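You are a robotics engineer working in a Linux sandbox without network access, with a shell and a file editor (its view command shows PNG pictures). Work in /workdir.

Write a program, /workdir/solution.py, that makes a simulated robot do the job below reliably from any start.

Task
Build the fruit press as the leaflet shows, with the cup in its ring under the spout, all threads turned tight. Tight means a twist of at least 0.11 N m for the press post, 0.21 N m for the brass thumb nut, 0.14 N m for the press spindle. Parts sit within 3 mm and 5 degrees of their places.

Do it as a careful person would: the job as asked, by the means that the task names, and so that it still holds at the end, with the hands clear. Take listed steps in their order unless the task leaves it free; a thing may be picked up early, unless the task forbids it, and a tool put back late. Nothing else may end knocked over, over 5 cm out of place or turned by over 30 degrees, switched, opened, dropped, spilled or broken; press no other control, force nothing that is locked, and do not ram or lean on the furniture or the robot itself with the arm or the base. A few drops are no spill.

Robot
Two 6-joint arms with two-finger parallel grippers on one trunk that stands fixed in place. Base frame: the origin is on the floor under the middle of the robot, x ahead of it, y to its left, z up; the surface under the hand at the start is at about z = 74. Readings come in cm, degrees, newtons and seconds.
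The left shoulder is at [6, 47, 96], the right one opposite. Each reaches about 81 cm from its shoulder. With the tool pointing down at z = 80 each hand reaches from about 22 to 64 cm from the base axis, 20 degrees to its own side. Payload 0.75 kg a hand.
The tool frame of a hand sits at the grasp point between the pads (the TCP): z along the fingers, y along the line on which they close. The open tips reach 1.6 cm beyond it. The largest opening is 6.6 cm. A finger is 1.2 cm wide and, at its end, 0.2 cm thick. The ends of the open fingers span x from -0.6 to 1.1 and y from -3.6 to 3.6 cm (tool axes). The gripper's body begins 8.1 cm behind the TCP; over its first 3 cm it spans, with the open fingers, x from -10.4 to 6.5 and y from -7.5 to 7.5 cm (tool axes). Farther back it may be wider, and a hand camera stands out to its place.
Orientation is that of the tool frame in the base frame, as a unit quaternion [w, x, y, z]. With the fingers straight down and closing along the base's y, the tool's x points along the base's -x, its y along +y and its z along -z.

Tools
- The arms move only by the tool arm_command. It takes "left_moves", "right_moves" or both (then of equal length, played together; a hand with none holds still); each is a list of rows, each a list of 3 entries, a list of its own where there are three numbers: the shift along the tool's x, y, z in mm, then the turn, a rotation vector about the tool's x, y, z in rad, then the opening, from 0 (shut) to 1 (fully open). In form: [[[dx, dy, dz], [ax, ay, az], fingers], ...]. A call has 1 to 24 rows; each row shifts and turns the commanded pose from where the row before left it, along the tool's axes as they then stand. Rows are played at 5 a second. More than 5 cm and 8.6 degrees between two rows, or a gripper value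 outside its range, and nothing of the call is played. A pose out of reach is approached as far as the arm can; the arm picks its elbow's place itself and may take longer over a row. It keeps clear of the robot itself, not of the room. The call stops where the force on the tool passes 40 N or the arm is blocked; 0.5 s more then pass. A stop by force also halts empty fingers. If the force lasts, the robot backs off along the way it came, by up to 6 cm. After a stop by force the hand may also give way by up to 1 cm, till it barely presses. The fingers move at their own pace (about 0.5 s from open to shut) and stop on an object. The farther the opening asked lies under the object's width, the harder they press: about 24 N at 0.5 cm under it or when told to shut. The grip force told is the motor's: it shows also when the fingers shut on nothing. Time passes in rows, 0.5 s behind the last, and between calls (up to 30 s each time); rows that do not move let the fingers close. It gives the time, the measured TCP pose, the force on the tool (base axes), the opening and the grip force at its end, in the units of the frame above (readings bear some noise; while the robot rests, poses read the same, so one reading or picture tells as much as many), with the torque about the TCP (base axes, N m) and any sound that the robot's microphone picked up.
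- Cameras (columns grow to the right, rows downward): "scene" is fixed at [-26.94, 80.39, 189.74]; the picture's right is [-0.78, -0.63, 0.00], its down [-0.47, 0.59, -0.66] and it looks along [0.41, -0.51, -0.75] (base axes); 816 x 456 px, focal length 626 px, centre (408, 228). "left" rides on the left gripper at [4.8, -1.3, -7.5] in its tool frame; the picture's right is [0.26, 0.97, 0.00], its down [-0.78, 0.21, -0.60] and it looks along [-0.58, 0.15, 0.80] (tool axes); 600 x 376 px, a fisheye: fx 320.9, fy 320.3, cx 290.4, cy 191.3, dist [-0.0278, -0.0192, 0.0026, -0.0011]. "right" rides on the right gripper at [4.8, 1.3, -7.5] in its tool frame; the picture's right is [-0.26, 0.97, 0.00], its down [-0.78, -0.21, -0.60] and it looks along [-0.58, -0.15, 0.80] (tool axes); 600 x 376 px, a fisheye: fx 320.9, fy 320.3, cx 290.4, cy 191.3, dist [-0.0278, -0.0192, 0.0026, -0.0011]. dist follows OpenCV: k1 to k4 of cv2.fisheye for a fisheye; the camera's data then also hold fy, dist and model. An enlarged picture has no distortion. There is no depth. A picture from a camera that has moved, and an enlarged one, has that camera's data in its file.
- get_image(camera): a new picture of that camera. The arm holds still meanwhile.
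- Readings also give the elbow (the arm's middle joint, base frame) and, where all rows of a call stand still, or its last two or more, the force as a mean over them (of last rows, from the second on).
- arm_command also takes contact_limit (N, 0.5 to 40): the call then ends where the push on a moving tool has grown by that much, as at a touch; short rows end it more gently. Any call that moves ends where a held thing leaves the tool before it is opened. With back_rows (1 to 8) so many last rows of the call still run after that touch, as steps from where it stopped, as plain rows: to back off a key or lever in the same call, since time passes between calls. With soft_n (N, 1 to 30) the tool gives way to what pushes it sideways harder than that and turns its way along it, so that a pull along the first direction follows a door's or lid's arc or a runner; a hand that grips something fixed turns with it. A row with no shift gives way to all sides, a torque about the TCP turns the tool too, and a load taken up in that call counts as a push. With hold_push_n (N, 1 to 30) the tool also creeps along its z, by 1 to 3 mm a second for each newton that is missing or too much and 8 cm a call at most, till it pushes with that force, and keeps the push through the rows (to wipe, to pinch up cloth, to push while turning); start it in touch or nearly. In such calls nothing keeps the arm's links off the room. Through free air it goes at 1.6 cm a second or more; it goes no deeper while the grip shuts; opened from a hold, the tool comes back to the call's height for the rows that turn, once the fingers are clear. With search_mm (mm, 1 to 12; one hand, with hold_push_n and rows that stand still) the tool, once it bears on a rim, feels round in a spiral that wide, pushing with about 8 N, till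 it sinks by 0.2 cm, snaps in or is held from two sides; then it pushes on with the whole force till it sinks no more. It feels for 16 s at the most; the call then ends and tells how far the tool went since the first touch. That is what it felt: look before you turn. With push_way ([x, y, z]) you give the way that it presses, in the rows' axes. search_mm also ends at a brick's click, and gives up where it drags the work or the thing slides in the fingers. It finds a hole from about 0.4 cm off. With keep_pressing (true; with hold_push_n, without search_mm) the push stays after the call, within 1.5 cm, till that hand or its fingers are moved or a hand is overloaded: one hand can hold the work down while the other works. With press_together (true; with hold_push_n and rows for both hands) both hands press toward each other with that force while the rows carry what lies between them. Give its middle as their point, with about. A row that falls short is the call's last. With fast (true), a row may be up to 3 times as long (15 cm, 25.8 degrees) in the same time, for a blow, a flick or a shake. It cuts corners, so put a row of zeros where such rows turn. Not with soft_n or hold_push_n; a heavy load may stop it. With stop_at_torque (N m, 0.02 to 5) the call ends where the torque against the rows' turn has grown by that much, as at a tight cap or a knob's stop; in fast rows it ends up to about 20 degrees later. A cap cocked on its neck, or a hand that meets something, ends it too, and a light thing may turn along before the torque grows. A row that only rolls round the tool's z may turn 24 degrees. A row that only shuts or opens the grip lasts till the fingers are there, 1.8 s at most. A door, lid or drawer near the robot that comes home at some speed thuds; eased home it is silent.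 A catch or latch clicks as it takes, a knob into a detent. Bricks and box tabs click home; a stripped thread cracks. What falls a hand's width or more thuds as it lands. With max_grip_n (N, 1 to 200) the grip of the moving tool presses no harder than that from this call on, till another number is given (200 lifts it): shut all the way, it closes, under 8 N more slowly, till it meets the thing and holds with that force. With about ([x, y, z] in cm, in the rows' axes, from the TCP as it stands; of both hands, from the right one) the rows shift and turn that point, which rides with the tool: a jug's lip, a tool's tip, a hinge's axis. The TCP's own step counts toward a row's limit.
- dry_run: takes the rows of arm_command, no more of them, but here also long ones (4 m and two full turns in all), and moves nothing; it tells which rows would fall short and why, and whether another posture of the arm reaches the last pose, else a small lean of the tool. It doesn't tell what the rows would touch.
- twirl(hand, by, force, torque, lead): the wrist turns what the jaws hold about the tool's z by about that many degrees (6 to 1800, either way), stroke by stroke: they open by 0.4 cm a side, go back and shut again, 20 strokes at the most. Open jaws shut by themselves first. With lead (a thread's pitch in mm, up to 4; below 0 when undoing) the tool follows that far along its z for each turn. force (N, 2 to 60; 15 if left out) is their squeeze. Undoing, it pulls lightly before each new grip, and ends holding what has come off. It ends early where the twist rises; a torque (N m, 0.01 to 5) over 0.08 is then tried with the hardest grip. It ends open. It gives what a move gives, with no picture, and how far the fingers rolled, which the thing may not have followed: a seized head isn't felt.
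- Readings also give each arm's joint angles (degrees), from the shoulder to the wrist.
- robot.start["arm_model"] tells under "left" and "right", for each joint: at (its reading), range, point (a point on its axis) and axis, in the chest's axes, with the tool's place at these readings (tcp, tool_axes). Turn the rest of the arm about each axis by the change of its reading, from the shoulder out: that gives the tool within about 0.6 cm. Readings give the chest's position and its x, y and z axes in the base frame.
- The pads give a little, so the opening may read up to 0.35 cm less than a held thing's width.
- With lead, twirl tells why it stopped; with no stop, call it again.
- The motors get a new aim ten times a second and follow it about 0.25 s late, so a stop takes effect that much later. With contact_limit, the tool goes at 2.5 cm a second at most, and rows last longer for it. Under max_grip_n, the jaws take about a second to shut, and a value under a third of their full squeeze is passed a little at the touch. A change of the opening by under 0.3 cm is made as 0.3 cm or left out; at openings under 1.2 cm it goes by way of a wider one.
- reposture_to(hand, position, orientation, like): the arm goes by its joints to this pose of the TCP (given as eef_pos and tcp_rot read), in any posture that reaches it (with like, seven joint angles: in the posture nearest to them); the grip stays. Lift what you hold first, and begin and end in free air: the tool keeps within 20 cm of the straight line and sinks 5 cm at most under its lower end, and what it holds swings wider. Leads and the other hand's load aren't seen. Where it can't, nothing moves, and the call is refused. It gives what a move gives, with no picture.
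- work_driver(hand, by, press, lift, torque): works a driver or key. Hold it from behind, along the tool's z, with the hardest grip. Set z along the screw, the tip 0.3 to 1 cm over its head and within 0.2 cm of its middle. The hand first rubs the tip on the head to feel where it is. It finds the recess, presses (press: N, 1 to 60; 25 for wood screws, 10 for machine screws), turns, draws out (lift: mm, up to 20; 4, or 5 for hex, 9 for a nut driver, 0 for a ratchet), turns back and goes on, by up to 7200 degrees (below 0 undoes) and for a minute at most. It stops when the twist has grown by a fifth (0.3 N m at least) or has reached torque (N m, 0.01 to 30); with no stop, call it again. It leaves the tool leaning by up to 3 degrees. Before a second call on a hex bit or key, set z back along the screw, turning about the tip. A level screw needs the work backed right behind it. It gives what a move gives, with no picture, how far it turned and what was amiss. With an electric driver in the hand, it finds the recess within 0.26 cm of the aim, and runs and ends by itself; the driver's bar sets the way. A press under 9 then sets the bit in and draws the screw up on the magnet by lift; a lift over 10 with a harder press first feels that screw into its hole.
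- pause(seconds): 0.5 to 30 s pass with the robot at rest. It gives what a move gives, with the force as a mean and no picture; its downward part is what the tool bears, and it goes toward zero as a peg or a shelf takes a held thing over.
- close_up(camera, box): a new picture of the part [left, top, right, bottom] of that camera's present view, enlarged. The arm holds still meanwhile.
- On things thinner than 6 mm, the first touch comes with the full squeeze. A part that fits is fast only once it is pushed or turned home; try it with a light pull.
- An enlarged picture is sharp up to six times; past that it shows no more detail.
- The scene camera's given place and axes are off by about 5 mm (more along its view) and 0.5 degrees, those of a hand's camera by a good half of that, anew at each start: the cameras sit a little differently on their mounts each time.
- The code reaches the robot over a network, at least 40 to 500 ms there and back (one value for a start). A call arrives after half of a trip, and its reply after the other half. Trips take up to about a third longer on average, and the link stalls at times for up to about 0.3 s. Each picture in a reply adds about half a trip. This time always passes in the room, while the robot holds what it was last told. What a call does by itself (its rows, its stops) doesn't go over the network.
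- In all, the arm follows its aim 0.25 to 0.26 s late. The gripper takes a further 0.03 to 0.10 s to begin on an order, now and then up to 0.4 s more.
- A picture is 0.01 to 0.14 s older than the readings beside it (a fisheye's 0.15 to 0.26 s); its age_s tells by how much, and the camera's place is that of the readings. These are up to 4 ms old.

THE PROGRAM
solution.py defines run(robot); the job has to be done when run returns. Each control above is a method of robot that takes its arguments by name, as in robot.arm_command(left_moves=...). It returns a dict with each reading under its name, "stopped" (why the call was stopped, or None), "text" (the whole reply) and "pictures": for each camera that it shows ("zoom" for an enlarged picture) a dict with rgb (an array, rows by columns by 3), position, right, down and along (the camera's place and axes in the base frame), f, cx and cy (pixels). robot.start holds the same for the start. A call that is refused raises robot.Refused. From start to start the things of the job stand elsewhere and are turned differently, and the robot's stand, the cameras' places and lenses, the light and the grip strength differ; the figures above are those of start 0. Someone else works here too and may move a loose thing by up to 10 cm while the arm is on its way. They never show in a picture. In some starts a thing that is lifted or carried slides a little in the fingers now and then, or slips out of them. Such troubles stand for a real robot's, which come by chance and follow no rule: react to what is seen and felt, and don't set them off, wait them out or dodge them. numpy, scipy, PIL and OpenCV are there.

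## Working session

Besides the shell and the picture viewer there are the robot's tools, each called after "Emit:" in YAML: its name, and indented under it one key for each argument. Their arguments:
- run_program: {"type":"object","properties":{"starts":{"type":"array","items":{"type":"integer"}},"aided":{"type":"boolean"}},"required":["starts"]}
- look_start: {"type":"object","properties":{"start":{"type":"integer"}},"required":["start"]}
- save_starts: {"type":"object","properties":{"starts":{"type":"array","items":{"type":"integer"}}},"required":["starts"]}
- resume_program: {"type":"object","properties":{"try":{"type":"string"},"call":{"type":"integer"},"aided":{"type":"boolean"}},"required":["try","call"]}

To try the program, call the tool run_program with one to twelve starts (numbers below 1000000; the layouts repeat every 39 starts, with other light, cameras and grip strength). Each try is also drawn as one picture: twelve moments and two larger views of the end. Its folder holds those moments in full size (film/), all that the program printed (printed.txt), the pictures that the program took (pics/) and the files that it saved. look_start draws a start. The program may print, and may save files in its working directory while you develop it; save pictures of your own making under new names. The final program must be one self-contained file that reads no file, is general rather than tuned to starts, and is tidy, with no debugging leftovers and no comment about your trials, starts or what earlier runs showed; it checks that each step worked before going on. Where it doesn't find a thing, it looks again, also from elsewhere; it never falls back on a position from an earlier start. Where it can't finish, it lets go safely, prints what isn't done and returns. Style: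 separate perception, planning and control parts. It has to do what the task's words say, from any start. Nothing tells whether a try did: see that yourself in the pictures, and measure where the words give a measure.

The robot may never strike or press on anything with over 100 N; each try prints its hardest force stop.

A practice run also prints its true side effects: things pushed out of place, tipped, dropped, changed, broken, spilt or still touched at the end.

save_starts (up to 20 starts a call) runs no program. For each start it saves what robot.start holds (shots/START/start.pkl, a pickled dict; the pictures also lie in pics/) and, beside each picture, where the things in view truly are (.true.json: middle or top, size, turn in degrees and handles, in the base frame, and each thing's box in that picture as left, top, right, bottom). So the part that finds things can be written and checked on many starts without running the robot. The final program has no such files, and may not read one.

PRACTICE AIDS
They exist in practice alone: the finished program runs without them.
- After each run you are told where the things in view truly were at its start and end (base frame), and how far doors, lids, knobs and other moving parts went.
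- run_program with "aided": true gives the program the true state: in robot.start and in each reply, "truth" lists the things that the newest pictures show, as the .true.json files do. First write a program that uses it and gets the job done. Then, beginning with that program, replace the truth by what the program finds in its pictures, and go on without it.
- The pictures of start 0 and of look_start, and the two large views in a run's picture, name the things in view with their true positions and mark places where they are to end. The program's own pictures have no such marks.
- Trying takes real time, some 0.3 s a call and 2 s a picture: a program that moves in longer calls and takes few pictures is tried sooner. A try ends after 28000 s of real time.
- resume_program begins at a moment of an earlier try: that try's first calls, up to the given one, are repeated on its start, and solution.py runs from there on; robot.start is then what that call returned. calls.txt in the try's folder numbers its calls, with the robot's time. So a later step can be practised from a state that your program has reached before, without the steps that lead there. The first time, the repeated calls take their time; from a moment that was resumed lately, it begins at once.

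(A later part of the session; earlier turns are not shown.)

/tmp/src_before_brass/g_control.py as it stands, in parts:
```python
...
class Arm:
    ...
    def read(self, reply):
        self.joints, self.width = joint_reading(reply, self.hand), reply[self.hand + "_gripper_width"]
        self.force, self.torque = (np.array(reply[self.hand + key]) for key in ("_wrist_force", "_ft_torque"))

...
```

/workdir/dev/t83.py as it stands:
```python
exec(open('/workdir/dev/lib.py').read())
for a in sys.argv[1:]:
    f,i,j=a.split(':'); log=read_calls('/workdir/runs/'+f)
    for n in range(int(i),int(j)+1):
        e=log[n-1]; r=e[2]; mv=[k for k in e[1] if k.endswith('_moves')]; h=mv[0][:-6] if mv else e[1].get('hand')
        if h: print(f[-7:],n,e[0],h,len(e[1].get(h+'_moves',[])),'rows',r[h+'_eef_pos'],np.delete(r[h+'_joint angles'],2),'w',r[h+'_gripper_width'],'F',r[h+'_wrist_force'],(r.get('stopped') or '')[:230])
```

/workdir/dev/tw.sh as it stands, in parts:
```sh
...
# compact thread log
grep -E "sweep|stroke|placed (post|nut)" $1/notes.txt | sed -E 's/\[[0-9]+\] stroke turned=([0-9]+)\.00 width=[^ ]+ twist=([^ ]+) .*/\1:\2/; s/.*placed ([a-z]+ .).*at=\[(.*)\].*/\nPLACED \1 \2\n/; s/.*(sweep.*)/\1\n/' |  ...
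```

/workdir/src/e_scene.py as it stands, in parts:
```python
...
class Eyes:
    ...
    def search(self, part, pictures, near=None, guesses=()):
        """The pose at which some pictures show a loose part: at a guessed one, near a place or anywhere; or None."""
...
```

```bash
cd /workdir; for s in 143 146 150 152 153 127 132 123 134 141 139 136; do echo "== $s"; grep -E "placed (nut|post)" runs/042_start$s/notes.txt | sed -E 's/^\[([0-9]+)\] placed ([a-z]+) [12] .* at=\[ *[-0-9.]+ +[-0-9.]+ +([-0-9.]+) *\].*/\2:\3/' | tr '\n' ' ' | cut -c1-420; echo; done
```

```text
== 143
post:7.47 post:7.06 post:6.97 post:7.46 post:7.1 post:6.98 nut:20.52 nut:19.84 nut:19.8 nut:19.8 nut:19.79 nut:19.8 nut:19.8 nut:19.79 nut:19.79 nut:19.79 nut:19.79 nut:19.79 nut:19.79 nut:19.79 nut:19.79 nut:19.79 nut:19.79 nut:19.8 nut:19.79 nut:19.79 nut:19.8 nut:19.79 nut:19.79 nut:19.79 nut:19.79 

== 146
post:7.48 post:7.06 post:6.97 post:7.49 post:7.09 post:7. nut:20.5 nut:19.87 nut:19.71 nut:20.59 nut:19.8 nut:19.79 nut:19.79 nut:19.79 nut:19.79 nut:19.79 nut:19.79 nut:19.79 nut:19.78 nut:19.79 nut:19.78 

== 150
post:7.48 post:7.05 post:6.96 post:7.5 post:7.05 post:6.96 nut:20.58 nut:19.82 nut:19.82 nut:19.82 nut:19.82 nut:19.74 nut:20.47 nut:19.9 nut:19.78 nut:19.81 nut:19.83 nut:19.82 nut:19.79 nut:19.8 nut:19.79 nut:19.79 nut:19.81 nut:19.79 nut:19.79 nut:19.81 nut:19.77 

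== 152
post:7.47 post:7.06 post:6.96 post:7.48 post:6.99 post:6.93 post:6.97 nut:20.49 nut:19.85 nut:19.8 nut:19.74 nut:20.5 nut:19.81 nut:19.78 

== 153
post:7.45 post:7.07 post:6.96 post:7.5 post:7.06 post:7. nut:20.52 nut:19.8 nut:19.77 nut:20.42 nut:19.93 nut:19.81 nut:19.8 nut:19.8 nut:19.8 nut:19.79 nut:19.79 nut:19.79 nut:19.79 nut:19.79 nut:19.84 nut:19.79 nut:19.79 nut:19.83 nut:19.84 nut:19.78 nut:19.83 nut:19.84 nut:19.79 nut:19.8 nut:19.8 nut:19.84 nut:19.83 nut:19.8 

== 127
post:7.47 post:7.07 post:6.98 post:7.49 post:7.06 post:6.98 nut:20.52 nut:19.83 nut:19.8 nut:19.79 nut:19.74 nut:20.53 nut:19.7 nut:19.73 

== 132
post:7.51 post:7.11 post:7.02 post:7.48 post:7.08 post:6.96 nut:20.61 nut:19.85 nut:19.87 nut:19.8 nut:19.76 nut:20.5 nut:19.84 nut:19.78 nut:19.78 nut:19.78 nut:19.78 nut:19.76 

== 123
post:7.48 post:7.07 post:6.98 post:7.49 post:7.07 post:6.68 post:7. nut:20.55 nut:19.83 nut:19.82 nut:19.81 nut:19.82 nut:19.81 nut:19.81 nut:19.81 nut:19.82 nut:19.8 nut:19.81 nut:19.81 nut:19.81 nut:19.8 nut:19.8 nut:19.8 nut:19.8 nut:19.8 nut:19.8 nut:19.81 nut:19.8 nut:19.81 nut:19.8 nut:19.8 nut:19.8 

== 134
post:7.49 post:7.05 post:6.96 post:7.47 post:7.11 post:7. nut:20.54 nut:19.82 nut:19.81 nut:19.82 nut:19.81 nut:19.81 nut:19.81 nut:19.82 nut:19.81 nut:19.8 nut:19.81 nut:19.8 nut:19.82 nut:19.81 nut:19.8 nut:19.81 nut:19.82 nut:19.79 nut:19.82 nut:19.82 nut:19.82 nut:19.82 nut:19.82 nut:19.81 nut:19.81 

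== 141
post:7.45 post:7.06 post:6.99 post:7.48 post:7.08 post:6.99 nut:20.59 nut:19.8 nut:19.78 nut:19.77 nut:20.55 nut:19.81 nut:19.79 nut:19.79 nut:19.79 nut:19.79 nut:19.79 nut:19.79 nut:19.79 nut:19.79 nut:19.8 nut:19.79 nut:19.8 nut:19.77 

== 139
post:7.51 post:7.09 post:7. post:7.46 post:7.09 post:6.98 nut:20.52 nut:19.83 nut:19.81 nut:19.77 nut:20.56 nut:19.83 nut:19.83 nut:19.83 nut:19.84 nut:19.83 nut:19.84 nut:19.83 nut:19.8 nut:19.83 nut:19.81 nut:19.83 nut:19.82 nut:19.81 nut:19.83 nut:19.82 nut:19.83 nut:19.81 nut:19.83 nut:19.81 nut:19.83 nut:19.83 nut:19.84 nut:19.83 nut:19.83 

== 136
post:7.43 post:7.12 post:6.98 post:7.46 post:7.1 post:6.99 nut:20.53 nut:19.79 nut:19.74 nut:20.58 nut:19.86 nut:19.83 nut:19.84 nut:19.84 nut:19.84 nut:19.84 nut:19.83 nut:19.83 nut:19.84 nut:19.83 nut:19.84 nut:19.84 nut:19.83 nut:19.83 nut:19.83 nut:19.83 nut:19.83 nut:19.83 nut:19.84 nut:19.83 nut:19.83 nut:19.83 nut:19.83 nut:19.83 
```

```bash
cd /workdir && for s in 0 1 2 3 4 7 8 12 20 21 23 25; do echo -n "== $s "; grep -E "placed (nut|post)" runs/041_start$s/notes.txt | sed -E 's/^\[([0-9]+)\] placed ([a-z]+) [12] .* at=\[ *[-0-9.]+ +[-0-9.]+ +([-0-9.]+) *\].*/\2:\3/' | tr '\n' ' ' | cut -c1-420; echo; done; grep -n "NUT_THREAD\|POST_THREAD\|^Thread\|NUT_TARGETS\|def nut_target\|Target(" src/c_parts.py; sed -n '/^class Target/,$p' src/c_parts.py
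```

```text
== 0 post:7.49 post:7.05 post:6.97 post:7.49 post:7.06 post:6.97 nut:20.53 nut:19.8 nut:19.75 nut:20.53 nut:19.8 nut:19.74 

== 1 post:7.49 post:7.06 post:6.97 post:7.49 post:7.07 post:6.99 nut:20.53 nut:19.8 nut:19.74 nut:20.53 nut:19.8 nut:19.73 

== 2 post:7.49 post:7.07 post:6.98 post:7.49 post:7.09 post:7. nut:20.53 nut:19.8 nut:19.76 nut:20.53 nut:19.8 nut:19.75 

== 3 post:7.49 post:7.07 post:6.99 post:7.47 post:7.06 post:6.98 nut:20.54 nut:19.8 nut:19.73 nut:20.55 nut:19.8 nut:19.72 

== 4 post:7.48 post:7.06 post:6.98 post:7.49 post:7.06 post:6.98 nut:20.53 nut:19.8 nut:19.76 nut:20.55 nut:19.8 nut:19.72 

== 7 post:7.48 post:7.08 post:6.99 post:7.51 post:7.07 post:6.98 nut:20.53 nut:19.8 nut:19.72 nut:20.53 nut:19.79 nut:19.72 

== 8 post:7.49 post:7.08 post:6.99 post:7.48 post:7.08 post:6.99 nut:20.53 nut:19.8 nut:19.77 nut:20.5 nut:19.8 nut:19.72 

== 12 post:7.48 post:7.07 post:6.98 post:7.47 post:7.07 post:6.98 nut:20.54 nut:19.8 nut:19.75 nut:20.53 nut:19.8 nut:19.76 

== 20 post:7.5 post:7.08 post:7. post:7.49 post:7.07 post:6.98 nut:20.53 nut:19.8 nut:19.73 nut:20.52 nut:19.81 nut:19.75 

== 21 post:7.48 post:7.12 post:6.99 post:7.48 post:7.07 post:6.99 nut:20.53 nut:19.81 nut:19.72 nut:20.53 nut:19.8 nut:19.76 

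== 23 post:7.49 post:7.08 post:6.99 post:7.51 post:7.1 post:7.01 nut:20.53 nut:19.8 nut:19.77 nut:20.53 nut:19.83 nut:19.78 nut:19.76 

== 25 post:7.49 post:7.08 post:6.99 post:7.48 post:7.06 post:6.98 nut:20.55 nut:19.8 nut:19.76 nut:20.5 nut:19.8 nut:19.72 

379:Thread = namedtuple("Thread", "hold turns pitch twist")
380:POST_THREAD, NUT_THREAD = Thread(Hold(1.8, 10.3, 0.8), 4, 0.125, 0.11), Thread(Hold(3.0, 1.05, 0.5), 6.5, 0.125, 0.21)
386:class Target(namedtuple("Target", "name seats costs mouth hover play thread lead_in", defaults=[UP, 0.1, None, 0])):
421:    return Target(f"stave at {bearing} degrees", [seat, shift(z=1.15) @ seat], [0, 0.5], SLOT_TOP, play=0.12)
425:    return Target(f"{hand} post", [shift(0, SIDES[hand] * STUD_SPAN, LUG_TOP + 0.5)], [0], STUD_TOP, thread=POST_THREAD)
428:def nut_target(hand):
430:    return Target(f"{hand} nut", [seat], [0], POST_TOP, thread=NUT_THREAD)
433:HOOP_TARGET = Target("hoop", shift(z=STAVE_TOP - np.array([1.35, 0.4])), [0, 0], STAVE_TOP, play=0.15)
434:RAM_TARGET = Target("ram", [shift(z=TRAY_FLOOR)], [0], SLOT_TOP, 9.8 * UP, 0.13)
435:YOKE_TARGET = Target("yoke", [standing(0, 0, YOKE_LEVEL, 90)], [0], POST_TOP)
436:SPINDLE_TARGET = Target("spindle", standing(0, 0, YOKE_LEVEL + 1.08, np.arange(0, 180, 15)), [0] * 12,
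438:CUP_TARGET = Target("cup", [shift(RING_PLACE, 0, BOARD_TOP)], [0], BOARD_TOP, np.array([-3.0, 0, 1.0]), 0.13)
class Target(namedtuple("Target", "name seats costs mouth hover play thread lead_in", defaults=[UP, 0.1, None, 0])):
    """Where a part is to go in the press: the poses at which it may be let go and their costs, the height at which it
    first meets the press, the shift from there to where it hovers, by how much it may miss the mouth, its thread and
    how far that has to be turned before the part stays on it."""

    @property
    def home(self):
        return self.seats[0] @ shift(z=-self.thread.turns * self.thread.pitch if self.thread else 0)

    @property
    def on_stud(self):
        return bool(self.thread and self.thread.hold)

    @property
    def slides(self):
        return bool(self.hover[0])

    def way_out(self, frame):
        """The shift that takes a part from a pose by its seat to where it hovers."""
        return self.hover + UP * max(0, self.mouth - frame[2, 3])

    def within(self, press):
        return self._replace(seats=[press @ seat for seat in self.seats], mouth=self.mouth + press[2, 3])

    def holds(self, shape, frame):
        """Whether a part with this pose sits in its place, or on the thread that leads there."""
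        offs = inv(self.seats[0]) @ frame @ shape.symmetries
        off = offs[gap_between(np.eye(4), offs)[1].argmin()]
        askew = gap_between(np.eye(4), off)[1] if shape.period and not self.thread else lean_of(off)
        centred = norm(off[:2, 3]) < (0.2 if self.slides else 0.3)
        return centred and askew < 5 and (self.home - self.seats[0])[2, 3] - 0.3 < off[2, 3] < 0.25


def stave_target(bearing):
    seat = turn("z", bearing) @ shift(SLOT_RADIUS, 0, TRAY_FLOOR)
    return Target(f"stave at {bearing} degrees", [seat, shift(z=1.15) @ seat], [0, 0.5], SLOT_TOP, play=0.12)


def post_target(hand):
    return Target(f"{hand} post", [shift(0, SIDES[hand] * STUD_SPAN, LUG_TOP + 0.5)], [0], STUD_TOP, thread=POST_THREAD)


def nut_target(hand):
    seat = shift(0, SIDES[hand] * STUD_SPAN, YOKE_LEVEL + YOKE_HEIGHT + 0.8)
    return Target(f"{hand} nut", [seat], [0], POST_TOP, thread=NUT_THREAD)


HOOP_TARGET = Target("hoop", shift(z=STAVE_TOP - np.array([1.35, 0.4])), [0, 0], STAVE_TOP, play=0.15)
RAM_TARGET = Target("ram", [shift(z=TRAY_FLOOR)], [0], SLOT_TOP, 9.8 * UP, 0.13)
YOKE_TARGET = Target("yoke", [standing(0, 0, YOKE_LEVEL, 90)], [0], POST_TOP)
SPINDLE_TARGET = Target("spindle", standing(0, 0, YOKE_LEVEL + 1.08, np.arange(0, 180, 15)), [0] * 12,
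                        YOKE_LEVEL + BUSH_TOP, play=0.13, thread=SPINDLE_THREAD, lead_in=45)
CUP_TARGET = Target("cup", [shift(RING_PLACE, 0, BOARD_TOP)], [0], BOARD_TOP, np.array([-3.0, 0, 1.0]), 0.13)

# The leaflet's steps, in its order.
STEPS = [*((STAVE, stave_target(bearing)) for bearing in sum(SLOT_BEARINGS, ())), (HOOP, HOOP_TARGET), (RAM, RAM_TARGET),
         *((POST, post_target(hand)) for hand in SIDES), (YOKE, YOKE_TARGET), *((NUT, nut_target(hand)) for hand in SIDES),
         (SPINDLE, SPINDLE_TARGET), (CUP, CUP_TARGET)]
```

```bash
cd /workdir && grep -n "" runs/042_start136/notes.txt | awk -F: '$1>0' | grep -E "\[(10[0-9][0-9]|11[0-2][0-9])\]" | grep -E "stroke|placed|anchor|measure|side view" | cut -d: -f2- | sed 's/width=[0-9.]* //; s/off=\[[^]]*\] true/true/' | cut -c1-170 | tail -42; grep -E "placed yoke" runs/042_start*/notes.txt | cut -c1-170
```

```text
[1020] stroke turned=35.00 twist=[0.22] true=None
[1023] stroke turned=35.00 twist=[0.19] true=None
[1026] stroke turned=35.00 twist=[0.21] true=None
[1035] stroke turned=35.00 twist=[0.22 0.09 0.27 0.46 0.36 0.22 0.2 ] true=None
[1039] side view merit=7.96 stay=True sight=[-16.98  24.43  15.67] across=0.83
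[1040] anchor left support=0.91 seen=41 err=[ 0.01  0.05 -0.    0.08 -0.01 -0.05]
[1041] anchor right support=0.62 seen=182 err=[ 0.05 -0.02 -0.08 -0.03 -0.06 -0.08]
[1041] measure nut 2 left support=0.73 seen=89 err=[ 0.05 -0.02  0.12  0.01  0.07  0.  ]
[1041] measure nut 2 right support=0.73 seen=89 err=[ 0.05 -0.02  0.12  0.01  0.07  0.  ]
[1041] placed nut 2 off=[ 0.05 -0.02  0.12  0.01  0.07  0.  ] at=[  0.05 -10.82  19.83] yaw=0.00
[1045] stroke turned=35.00 twist=[0.21] true=None
[1048] stroke turned=35.00 twist=[0.21] true=None
[1051] stroke turned=35.00 twist=[0.22] true=None
[1054] stroke turned=35.00 twist=[0.22] true=None
[1057] stroke turned=35.00 twist=[0.2] true=None
[1060] stroke turned=35.00 twist=[0.22] true=None
[1063] stroke turned=35.00 twist=[0.23] true=None
[1066] stroke turned=35.00 twist=[0.22] true=None
[1069] stroke turned=35.00 twist=[0.27] true=None
[1072] stroke turned=35.00 twist=[0.24] true=None
[1081] stroke turned=35.00 twist=[0.28 0.2  0.17 0.38 0.39 0.29 0.26] true=None
[1085] side view merit=7.96 stay=True sight=[-16.98  24.43  15.67] across=0.83
[1086] anchor left support=0.90 seen=41 err=[ 0.01  0.05 -0.    0.07 -0.01 -0.05]
[1087] anchor right support=0.63 seen=191 err=[ 0.03 -0.02  0.03 -0.01 -0.01 -0.06]
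[1087] measure nut 2 left support=0.71 seen=89 err=[ 0.04 -0.01  0.12  0.02  0.05 -0.  ]
[1087] measure nut 2 right support=0.71 seen=89 err=[ 0.04 -0.01  0.12  0.02  0.05 -0.  ]
[1087] placed nut 2 off=[ 0.04 -0.01  0.12  0.02  0.05 -0.  ] at=[  0.04 -10.81  19.84] yaw=0.00
[1091] stroke turned=35.00 twist=[0.25] true=None
[1094] stroke turned=35.00 twist=[0.22] true=None
[1097] stroke turned=35.00 twist=[0.23] true=None
[1100] stroke turned=35.00 twist=[0.25] true=None
[1103] stroke turned=35.00 twist=[0.24] true=None
[1112] stroke turned=35.00 twist=[0.28 0.18 0.09 0.33 0.45 0.32 0.27] true=None
[1116] side view merit=7.98 stay=True sight=[-16.98  24.43  15.61] across=0.83
[1117] anchor left support=0.93 seen=40 err=[ 0.01  0.07 -0.    0.1  -0.01 -0.05]
[1118] anchor right support=0.63 seen=183 err=[-0.01 -0.04 -0.04 -0.06 -0.   -0.02]
[1118] measure nut 2 left support=0.75 seen=89 err=[ 0.05 -0.01  0.06  0.01  0.05  0.  ]
[1118] measure nut 2 right support=0.75 seen=89 err=[ 0.05 -0.01  0.06  0.01  0.05  0.  ]
[1118] placed nut 2 off=[ 0.05 -0.01  0.06  0.01  0.05  0.  ] at=[  0.05 -10.81  19.84] yaw=0.00
[1122] stroke turned=35.00 twist=[0.25] true=None
[1125] stroke turned=35.00 twist=[0.22] true=None
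[1128] stroke turned=35.00 twist=[0.26] true=None
runs/042_start123/notes.txt:[609] placed yoke off=[ 0.11 -0.09  0.05  0.9  -0.04  0.04] at=[ 0.09  0.11 18.23] yaw=90.04
runs/042_start127/notes.txt:[655] placed yoke off=[-0.08 -0.05  0.04  0.26  0.02 -0.17] at=[ 0.05 -0.08 18.22] yaw=89.83
runs/042_start132/notes.txt:[625] placed yoke off=[ 0.09 -0.08  0.05 -0.26 -0.15 -0.14] at=[ 0.08  0.09 18.23] yaw=89.86
runs/042_start134/notes.txt:[653] placed yoke off=[-0.09 -0.08  0.04  0.47  0.08  0.07] at=[ 0.08 -0.09 18.22] yaw=90.07
runs/042_start136/notes.txt:[719] placed yoke off=[ 0.05 -0.07  0.05 -0.03  0.11 -0.05] at=[ 0.07  0.05 18.23] yaw=89.95
runs/042_start139/notes.txt:[797] placed yoke off=[ 0.09 -0.11  0.04  0.43 -0.02 -0.01] at=[ 0.11  0.09 18.22] yaw=89.99
runs/042_start141/notes.txt:[671] placed yoke off=[-0.06  0.    0.03  0.12  0.01  0.43] at=[-0.   -0.06 18.21] yaw=90.43
runs/042_start143/notes.txt:[605] placed yoke off=[-0.11 -0.04  0.04 -0.4  -0.05  0.1 ] at=[ 0.04 -0.11 18.22] yaw=90.10
runs/042_start146/notes.txt:[587] placed yoke off=[ 0.1  -0.06  0.04 -0.14  0.01 -0.2 ] at=[ 0.06  0.1  18.22] yaw=89.80
runs/042_start150/notes.txt:[608] placed yoke off=[-0.08 -0.13 -0.    0.26 -0.02  0.04] at=[ 0.13 -0.08 18.18] yaw=90.04
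runs/042_start152/notes.txt:[645] placed yoke off=[-0.05  0.1   0.02 -0.38  0.02 -0.02] at=[-0.1  -0.05 18.2 ] yaw=89.98
runs/042_start153/notes.txt:[612] placed yoke off=[-0.06 -0.02  0.02 -0.28  0.03  0.37] at=[ 0.02 -0.06 18.2 ] yaw=90.38
```

```bash
cd /workdir && cat > dev/t98.py <<'E'
import re,glob,sys,numpy as np
np.set_printoptions(precision=2,linewidth=200,suppress=True)
for kind in ('post','nut'):
    free=[];tight=[];longs=[]
    for f in sorted(glob.glob('/workdir/runs/04[12]_start*/notes.txt')):
        L=open(f).read().split('\n'); cur=None; buf=[]; n=0
        for l in L:
            if ' pick ' in l: cur=l.split()[2]; n=0
            if cur!=kind: continue
            m=re.search(r'stroke turned=([-0-9.]+) .*twist=\[([^]]*)\]',l)
            if m: buf.append((float(m[1]),[float(x) for x in m[2].split()]))
            if 'placed '+kind in l and buf:
                n+=1
                if n==1: longs+=[b[1][0] for b in buf[:-1]]
                if n==2: free+=[b[1][0] for b in buf[:2]]
                if n>=2 and len(buf[-1][1])>1: tight.append(max(buf[-1][1]))
                buf=[]
    for name,v in (('long',longs),('first short',free),('stepped peak',tight)): print(kind,name,len(v),np.percentile(v,[0,1,5,25,50,75,95,99,100]))
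E
python dev/t98.py; grep -n "YOKE_LEVEL\b.*=" src/c_parts.py | head -3;  grep -E "placed yoke" runs/041_start*/notes.txt | sed -E 's/.*at=\[ *[-0-9.]+ +[-0-9.]+ +([-0-9.]+).*/\1/' | tr '\n' ' '; echo; grep -hE "placed spindle" runs/042_start1{46,50,52,27,32,41}/notes.txt | sed -E 's/.*at=\[ *[-0-9.]+ +[-0-9.]+ +([-0-9.]+).*/\1/' | tr '\n' ' '; echo; grep -E "placed cup|slid at" runs/042_start*/notes.txt | cut -c1-180
```

```text
post long 251 [-0.04 -0.03  0.    0.03  0.05  0.07  0.1   0.11  0.13]
post first short 96 [-0.03 -0.03  0.    0.02  0.04  0.05  0.08  0.09  0.09]
post stepped peak 49 [0.08 0.13 0.19 0.23 0.26 0.28 0.35 0.37 0.38]
nut long 450 [-0.02 -0.01  0.01  0.04  0.07  0.09  0.12  0.14  0.15]
nut first short 90 [-0.01 -0.    0.01  0.04  0.06  0.16  0.37  0.47  0.56]
nut stepped peak 222 [0.34 0.36 0.39 0.44 0.48 0.53 0.6  0.64 0.65]
382:STAVE_TOP, YOKE_LEVEL = TRAY_FLOOR + STAVE_LENGTH, LUG_TOP + POST_SHOULDER
437:                        YOKE_LEVEL + BUSH_TOP, play=0.13, thread=SPINDLE_THREAD, lead_in=45)
18.19 18.18 18.18 18.19 18.22 18.17 18.19 18.19 18.19 18.18 18.19 18.19 
19.25 19.11 18.81 18.52 18.22 17.92 17.63 17.33 17.01 16.94 19.26 19.08 18.78 18.5 18.19 17.89 17.59 17.3 17.01 16.9 19.26 19.18 18.88 18.58 18.27 17.98 17.68 17.38 17.09 16.9 19.18 19.12 18.82 18.52 18.23 17.91 17.62 17.32 17.01 16.93 19.25 19.13 18.85 18.54 18.24 17.94 17.64 17.33 17.04 16.92 19.25 19.04 18.74 18.44 18.13 17.84 17.54 17.24 16.95 16.91 
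runs/042_start127/notes.txt:[1281] slid at=[-0.1  -0.03  0.08 -0.28 -0.24 -0.02] force=[-2.1  2.7  2.5]
runs/042_start127/notes.txt:[1286] placed cup off=[-0.08  0.05 -0.01  0.04  0.1   0.  ] at=[-12.28   0.05   1.19] yaw=0.00
runs/042_start132/notes.txt:[1241] slid at=[-0.09 -0.06  0.04 -0.03 -0.08 -0.04] force=[-3.4  3.6  2.3]
runs/042_start132/notes.txt:[1246] placed cup off=[-0.11 -0.08  0.01  0.13  0.02 -0.  ] at=[-12.31  -0.08   1.21] yaw=0.00
runs/042_start146/notes.txt:[1349] slid at=[-0.05 -0.07  0.07 -0.05 -0.06  0.23] force=[-2.8  2.4  1.9]
runs/042_start146/notes.txt:[1354] placed cup off=[-0.14 -0.01 -0.04  0.16  0.24  0.  ] at=[-12.34  -0.01   1.16] yaw=0.00
runs/042_start150/notes.txt:[1646] slid at=[ 0.05 -0.05  0.06 -0.06 -0.13  0.29] force=[-1.4  2.1  0.7]
runs/042_start150/notes.txt:[1651] placed cup off=[ 0.14 -0.12  0.01  0.14 -0.26 -0.  ] at=[-12.06  -0.12   1.21] yaw=-0.00
runs/042_start152/notes.txt:[1103] slid at=[ 0.1   0.18  0.13 -0.1   0.24  0.18] force=[-3.3  3.5  1.7]
runs/042_start152/notes.txt:[1112] slid at=[ 0.07 -0.07  0.17 -0.12 -0.22 -0.14] force=[-3.1  3.1  5.8]
runs/042_start152/notes.txt:[1117] placed cup off=[-0.01 -0.18  0.14 -1.38  0.45  0.  ] at=[-12.21  -0.18   1.34] yaw=-0.00
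```

```bash
cd /workdir && export OMP_NUM_THREADS=1 OPENBLAS_NUM_THREADS=1 && sed -n 376,384p src/c_parts.py; grep -E "^\[(57[0-9]|58[0-9]|59[0-9])\]" runs/042_start150/notes.txt | cut -c1-190 | head -40; python dev/t83.py 042_start150:570:592 | cut -c11-200
```

```text
# How a round part is held for turning, and a thread: turns from its first to its end, cm a turn, N m when tight.
Hold = namedtuple("Hold", "width height depth")
Thread = namedtuple("Thread", "hold turns pitch twist")
POST_THREAD, NUT_THREAD = Thread(Hold(1.8, 10.3, 0.8), 4, 0.125, 0.11), Thread(Hold(3.0, 1.05, 0.5), 6.5, 0.125, 0.21)
SPINDLE_THREAD = Thread(None, 4, 0.6, 0.14)
STAVE_TOP, YOKE_LEVEL = TRAY_FLOOR + STAVE_LENGTH, LUG_TOP + POST_SHOULDER
POST_TOP = LUG_TOP + POST_LENGTH

[570] locate yoke support=0.78 colour=0.97 seen=202 err=[ 0.02  0.03  0.09 -1.65  0.01 -0.17]
[572] approach 0 off=0.14 miss=[ 0.14 -0.03  0.  ] force=[-3.8  5.   2.4]
[573] closed yoke width=2.97 wanted=3.00 error=[-0.01  0.14  0.01  0.15 -0.12  0.22] grip=33.20
[574] lifted rise=[-0.21  0.16  2.27] force=[ 4.  -4.8 -6.1]
[574] seat yoke cost=0.28 seat=0
[574] side view merit=22.83 stay=False sight=[-17.55  -7.16  14.96] across=0.73
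[579] trouble the left arm was stopped on its way 
[580] seat yoke cost=0.28 seat=0
[580] side view merit=25.19 stay=False sight=[-17.55  -7.16  14.96] across=0.73
[584] trouble the left arm was stopped on its way 
[585] seat yoke cost=0.28 seat=0
[585] side view merit=25.14 stay=False sight=[-17.55  -7.16  14.96] across=0.73
[591] anchor left support=0.71 seen=384 err=[-0.03  0.04  0.    0.06  0.05  0.07]
[592] anchor right support=0.77 seen=953 err=[ 0.05 -0.19 -0.03 -0.13  0.03 -0.07]
[592] measure yoke left support=0.81 seen=253 err=[ 0.1  -0.02  0.02  0.23 -0.95  0.03]
[592] measure yoke right support=0.81 seen=253 err=[ 0.1  -0.02  0.02  0.23 -0.95  0.03]
[593] approach 0 off=0.28 miss=[ 0.15 -0.13  0.27] force=[ 1.1  0.9 -3. ]
[594] approach 1 off=0.17 miss=[ 0.11 -0.01  0.29] force=[ 0.9 -0.4 -2.1]
[595] approach 2 off=0.20 miss=[0.19 0.02 0.14] force=[ 0.9 -0.7 -1.5]
[596] approach 3 off=0.15 miss=[-0.11 -0.01  0.14] force=[-1.5  0.7 -2.7]
[597] approach 4 off=0.16 miss=[-0.1  -0.1   0.44] force=[-1.   0.5 -1.8]
[598] approach 5 off=0.14 miss=[-0.04 -0.09  0.6 ] force=[ 1.  -0.1 -1.7]
[599] pushed goal=1.85 lag=0.60 at=[-0.01 -0.01  1.51 -0.01 -0.17 -0.11] force=[-0.6 -0.1 -1.2]
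1 arm_command left 5 rows [35.38, -12.95, 77.18] [ 58.1  59.1  58.2  38.   32.9 -61.1] w 4.1 F [-1.6, 2.2, 1.3] 
2 arm_command left 4 rows [35.28, -13.88, 75.65] [ 58.7  63.1  53.2  36.7  34.1 -59.3] w 4.13 F [-3.8, 5.0, 2.4] 
3 arm_command left 1 rows [35.25, -13.93, 75.63] [ 58.7  63.2  53.   36.5  34.1 -59. ] w 2.97 F [-2.4, 4.3, 2.0] 
4 arm_command left 6 rows [35.04, -13.78, 77.9] [ 58.8  60.1  54.4  34.9  35.8 -56.9] w 2.97 F [4.0, -4.8, -6.1] 
5 arm_command right 14 rows [46.78, -1.95, 95.82] [40.6 39.  56.1 24.8 65.2 83.7] w 2.4 F [2.8, 2.6, -0.6] 
6 arm_command right 14 rows [41.54, 7.87, 110.94] [ 63.5  37.9  36.2 -24.2  63.7  64.5] w 2.4 F [-0.9, -1.5, -1.8] 
7 arm_command right 21 rows [30.07, -40.83, 118.04] [ 14.5 -23.   89.9  -0.1 103.    0.4] w 2.4 F [2.0, 0.6, 2.1] 
8 reposture_to right 0 rows [30.04, -40.83, 118.0] [ 14.5 -23.1  90.   -0.1 103.    0.4] w 2.4 F [-0.7, 0.2, -1.1] 
9 arm_command left 21 rows [37.59, -9.33, 77.39] [ 53.7  58.8  56.   34.1  44.3 -56.7] w 2.97 F [-1.0, 1.6, 0.5] stopped in row 7 (left hand): the arm was blocked; the commanded pose is now 
0 reposture_to left 0 rows [37.69, -9.58, 77.8] [ 53.7  58.8  55.4  34.4  44.5 -56.5] w 2.97 F [0.0, 0.5, -2.4] 
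1 arm_command right 21 rows [41.62, 7.96, 109.11] [ 63.5  38.2  38.8 -24.6  62.5  65.3] w 2.4 F [-2.0, -6.1, -1.4] 
2 arm_command right 21 rows [30.13, -40.92, 118.1] [ 14.  -22.8  89.6   0.2 103.3  -0.3] w 2.4 F [3.1, 0.6, 1.8] 
3 reposture_to right 0 rows [30.11, -40.94, 118.04] [ 14.  -22.8  89.7   0.2 103.3  -0.3] w 2.4 F [0.5, -1.0, 0.2] 
4 arm_command left 13 rows [39.13, -7.75, 79.1] [ 51.1  58.2  53.3  33.5  51.3 -54.6] w 2.97 F [0.8, -0.5, -3.3] stopped in row 7 (left hand): the arm was blocked; the commanded pose is now 
5 reposture_to left 0 rows [39.05, -7.93, 79.41] [ 51.1  58.2  52.9  34.1  51.7 -54.3] w 2.97 F [-2.5, 2.2, -4.0] 
6 arm_command right 21 rows [41.72, 8.06, 109.29] [ 63.4  38.9  37.  -24.2  63.4  64.6] w 2.4 F [-2.3, -5.6, -1.9] 
7 arm_command right 21 rows [30.16, -41.2, 117.95] [ 13.3 -22.9  90.    0.3 103.1  -0.5] w 2.4 F [2.2, 0.3, 2.7] 
8 reposture_to right 0 rows [30.15, -41.21, 117.92] [ 13.2 -23.   90.1   0.3 103.1  -0.6] w 2.4 F [0.0, 0.4, 0.0] 
9 arm_command left 13 rows [43.04, -1.08, 102.67] [ 43.2  34.5  54.   31.6  67.5 -52.1] w 2.97 F [2.0, -2.0, -4.7] 
0 arm_command left 13 rows [51.07, 17.58, 97.5] [ 20.4  26.5  77.5  40.7  65.5 -81.8] w 2.97 F [6.3, -2.5, -3.3] 
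```

```bash
cd /workdir && cat src/g_control.py
```

```text
# ======================================================================================================================
# Control
# ======================================================================================================================

# The torque (N cm) that bends each joint by a degree: under a light load, and in a hard push.
JOINT_STIFFNESS = np.array([140, 140, 140, 17.5, 17.5, 17.5])
PUSH_STIFFNESS = np.array([120, 400, 400, 110, 200, 17.5])


def tool_reading(reply, hand):
    w, *axis = reply[hand + "_tcp_rot"]
    return from_twist([*reply[hand + "_eef_pos"], *(np.array(axis) / norm(axis) * 2 * math.atan2(norm(axis), w))])


def joint_reading(reply, hand):
    """The joint readings, sharpened with the finer reading of the tool's pose."""
    joints = np.delete(reply[hand + "_joint angles"], 2).astype(float)
    weights = np.array([1 / 0.01] * 3 + [1 / 0.002] * 3)
    rates = DRAWN[hand].jacobian(joints) * weights[:, None]
    error = to_twist(inv(DRAWN[hand].tool(joints)) @ tool_reading(reply, hand)) * weights
    return joints + np.linalg.solve(rates.T @ rates + np.eye(6) / 0.1 ** 2, rates.T @ error)


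def usual_trail(hand, joints, load=0.0):
    """By how much the joints trail their commands when falling (first row) and rising, through friction, the arm's
    weight and that of a load (N)."""
    tools = DRAWN[hand].tool(joints + np.degrees(0.001) * np.eye(7, 6, -1))
    own, outer = ((heights[1:] - heights[0]) / 0.001 for heights in ((tools @ shift(z=z))[:, 2, 3] for z in (-10, 1)))
    friction = [0.16, 0.05, 0.31, 0.18, 0.18, 0.2] + np.abs(own) * [0, 0.015, 0.005, 0.009, 0, 0]
    return own * [0, 0.0224, 0.0141, 0.052, 0.03, 0] + load * outer / JOINT_STIFFNESS + np.outer([-1, 1], friction)


def resampled(path, stations, marks):
    return np.stack([np.interp(marks, stations, angles) for angles in path.T], 1)


class Slipped(Stuck):
    """A load has left the fingers, last seen at some pose."""

    def __init__(self, part, frame):
        super().__init__(f"the {part.name} has left the fingers")
        self.part, self.frame = part, frame


class Arm:
    """Moves one arm along joint paths.

    Friction makes each joint trail its command, so the command leads it by what it has trailed in that direction."""

    JUMP = np.array([0.13, 0.2, 0.25, 0.45, 0.33, 0.4])
    ROW_GRAIN = np.array([0.01] * 3 + [0.0001] * 3)

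    def __init__(self, robot, chain, arms):
        self.robot, self.chain, self.hand, self.arms = robot, chain, chain.hand, arms
        self.extra_trail, self.rising = np.zeros((2, 6)), np.zeros(6, int)
        self.opening = self.sent_opening = FULL_OPENING
        self.load = self.in_tool = self.load_width = self.stopped = None
        self.in_step, self.bias = False, np.eye(4)
        self.read(robot.start)
        self.sent = tool_reading(robot.start, self.hand)

    def read(self, reply):
        self.joints, self.width = joint_reading(reply, self.hand), reply[self.hand + "_gripper_width"]
        self.force, self.torque = (np.array(reply[self.hand + key]) for key in ("_wrist_force", "_ft_torque"))

    def _take(self, reply):
        """Takes in the readings of both arms, since one that rests still creeps and may lose its load."""
        self.stopped = reply.get("stopped")
        for arm in self.arms.values():
            arm.read(reply)
        for arm in self.arms.values():
            if arm.load and arm.width < arm.load_width - 0.6:
                slipped, arm.load = Slipped(arm.load, arm.load_pose), None
                raise slipped

    @property
    def tool(self):
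        return self.chain.tool(self.joints)

    @property
    def eye(self):
        return self.chain.camera(self.joints)[:3, 3]

    @property
    def solids(self):
        return self.chain.solids(self.joints, self.width)

    @property
    def load_pose(self):
        return self.tool @ self.in_tool

    @property
    def grip(self):
        return Grip(inv(self.in_tool), self.load_width, 0)

    @property
    def load_solids(self):
        return placed(self.load_pose, self.load.shape.solids) if self.load else []

    def _trail(self, joints):
        return usual_trail(self.hand, joints, self.load.shape.weight if self.load else 0) + self.extra_trail

    def get_in_step(self):
        """Rows are steps from the robot's commanded pose, which is only known after it was given in full."""
        command = self.joints + self._trail(self.joints).mean(0)
        tool = DRAWN[self.hand].tool(command)
        try:
            reply = self.robot.reposture_to(hand=self.hand, position=tool[:3, 3].tolist(), orientation=quaternion_of(tool),
                                            like=np.insert(command, 2, 0).tolist())
        except self.robot.Refused:
            return
        self.sent, self.in_step = tool, True
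        self._take(reply)

    def _play(self, commands, **options):
        """Sends commanded joint angles as rows, after one that waits for the fingers if their opening is new."""
        sent, rows = self.sent, []
        for tool in [sent] * (self.opening != self.sent_opening) + list(DRAWN[self.hand].tool(commands)):
            far, turned = gap_between(sent, tool)
            for pieces in range(1 + int(max(far / 4.9, turned / 8.5)), 0, -1):
                step = np.round(to_twist(inv(sent) @ tool) / pieces / self.ROW_GRAIN) * self.ROW_GRAIN
                sent = sent @ from_twist(step)
                rows.append(([(10 * step[:3]).tolist(), step[3:].tolist(), min(1.0, self.opening / FULL_OPENING)], sent))
        for first in range(0, len(rows), 24):
            moves, ends = zip(*rows[first:first + 24])
            reply = self.robot.arm_command(**{self.hand + "_moves": list(moves)}, **options)
            self.sent, self.sent_opening = ends[-1], self.opening
            fell_short = "out of reach" in reply["text"]
            if reply.get("stopped") or fell_short:
                self.sent, self.in_step = tool_reading(reply, self.hand), False
            self._take(reply)
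            if self.stopped:
                return
            if fell_short:
                note("fell short")
                self.get_in_step()
                return

    @property
    def _command(self):
        command = DRAWN[self.hand].joints_for(self.sent)
        return self.joints if np.isnan(command).any() else self.joints + wrapped(command - self.joints)

    def _commands(self, postures):
        """The commands that bring the joints to each posture in turn."""
        commands, reached = [self._command], self.joints.copy()
        for goal in postures:
            going = np.abs(goal - reached) > 0.15 * self.JUMP
            self.rising[going], reached[going] = (goal > reached)[going], goal[going]
            commands.append(np.where(going, reached + self._trail(reached)[self.rising, range(6)], commands[-1]))
        return np.array(commands[1:])

    def _learn(self, before):
        """Takes note of how far the joints trail after a move through free air."""
        surprise = self._command - self.joints - self._trail(self.joints)[self.rising, range(6)]
        slid = (2 * self.rising - 1) * (self.joints - before) > 0.8 * self.JUMP
        self.extra_trail[self.rising, range(6)] += 0.1 * surprise.clip(-1, 1) * slid

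    def follow(self, path, pace=1.0, free=True, **options):
        """Runs along a joint path, starting and ending gently. Tells whether it got to the end."""
        pieces = 1 + int(np.abs(np.diff(path, axis=0)).max() / 6)
        path = resampled(path, np.arange(len(path)), np.linspace(0, len(path) - 1, (len(path) - 1) * pieces + 1))
        far, turned = gap_between(*(self.chain.tool(part) for part in (path[:-1], path[1:])))
        run = np.r_[0, np.cumsum(np.max([far / 3.2, turned / 6.2, np.abs(np.diff(path, axis=0)).max(1) / 9], 0))] / pace
        legs = max(1, math.ceil(run[-1] / 19))
        ramp = np.ones(1)
        while ramp.sum() < run[-1] / legs:
            ramp = np.minimum(1, 0.3 * np.minimum(np.arange(len(ramp) + 1), np.arange(len(ramp), -1, -1)) + 0.3)
        for leg in range(legs):
            marks = (leg + np.cumsum(ramp) / ramp.sum()) * run[-1] / legs
            before = self.joints
            self._play(self._commands(resampled(path, run, marks)), **options)
            if self.stopped:
                return False
            if free and self.in_step:
                self._learn(before)
        return True

    def _postures(self, tools):
        postures = self.chain.joints_for(tools)
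        if not joint_room(postures).min() > -4 or np.abs(np.diff([self.joints, *postures], axis=0)).max() > 90:
            raise Stuck(f"the way is out of the {self.hand} arm's reach")
        return postures

    def trace(self, tools, pace=0.4, free=True, **options):
        """Takes the tool through a series of poses."""
        return self.follow(np.vstack([self.joints, self._postures(tools)]), pace, free, **options)

    def line(self, goal, pace=0.4, free=True, **options):
        far, turned = gap_between(self.tool, goal)
        return self.trace(between(self.tool, goal, np.linspace(0, 1, 2 + int(far + turned / 3))[1:]), pace, free, **options)

    def venture(self, tools, pace, free=True):
        """Takes the tool through a series of poses, as far as the joints allow."""
        path = np.vstack([self.joints, self.chain.joints_for(tools)])
        able = (joint_room(path) > min(0, joint_room(self.joints) - 0.5)) & (np.abs(path - self.joints).max(1) < 120)
        able = np.minimum.accumulate(able)
        if able.sum() > 1:
            self.follow(path[able], pace, free)

    def withdraw(self, distance, pace):
        """Draws the hand back along its fingers."""
        self.venture(self.tool @ shift(z=-np.linspace(0, distance, 11)[1:]), pace)

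    def approach(self, goal, back, points, within, tries=6, loose=(0, 0, 0), sunk=np.inf):
        """Slides the tool to a goal from a shift back, till points that ride with it land within some distance of
        their places, not counting a loose direction, or have sunk so far against it. Tells how far off they are.

        A sticking joint cannot creep, so each correction takes a new run-up."""
        loose, aim = np.array(loose, float), goal
        for attempt in range(tries):
            shares = [1, 1, 0.65, 0.3, 0] if attempt else [1, 0.65, 0.3, 0]
            self._play(self._commands(self._postures(pose(np.outer(shares, back)) @ aim)))
            short = loose @ (self.tool - goal)[:3, 3]
            landed = pose(-short * loose) @ self.tool
            misses = moved(landed, points) - moved(goal, points)
            off = norm(misses - np.outer(misses @ loose, loose), axis=1).max()
            note("approach", attempt, off=off, miss=(moved(self.tool, points) - moved(goal, points)).mean(0), force=self.force)
            if off < within or -short > sunk or self.stopped or attempt == tries - 1:
                break
            aim = aim @ from_twist(0.55 * to_twist(inv(landed) @ goal))
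        self.bias = inv(goal) @ aim
        return off

    def relax(self):
        """Takes the push off whatever the tool leans on, leaving the joints where they are."""
        self._play((self.joints + self._trail(self.joints).mean(0))[None])

    def push(self, point, force, posture):
        """From a posture, leans on something with a point of the tool, with about some force, by bending the soft joints."""
        places = moved(self.chain.tool(posture + np.degrees(0.001) * np.eye(7, 6, -1)), point)
        torques, trail = (places[1:] - places[0]) @ force / 0.001, self._trail(posture)
        command = posture + trail.mean(0) + np.ptp(trail, axis=0) / 2 * np.tanh(torques / JOINT_STIFFNESS / 0.3)
        self._play(np.linspace(self._command, command + torques / PUSH_STIFFNESS, 5)[1:])

    def open_to(self, opening, **options):
        self.opening, self.sent_opening = opening, None
        self._play(np.zeros((0, 6)), **options)
```

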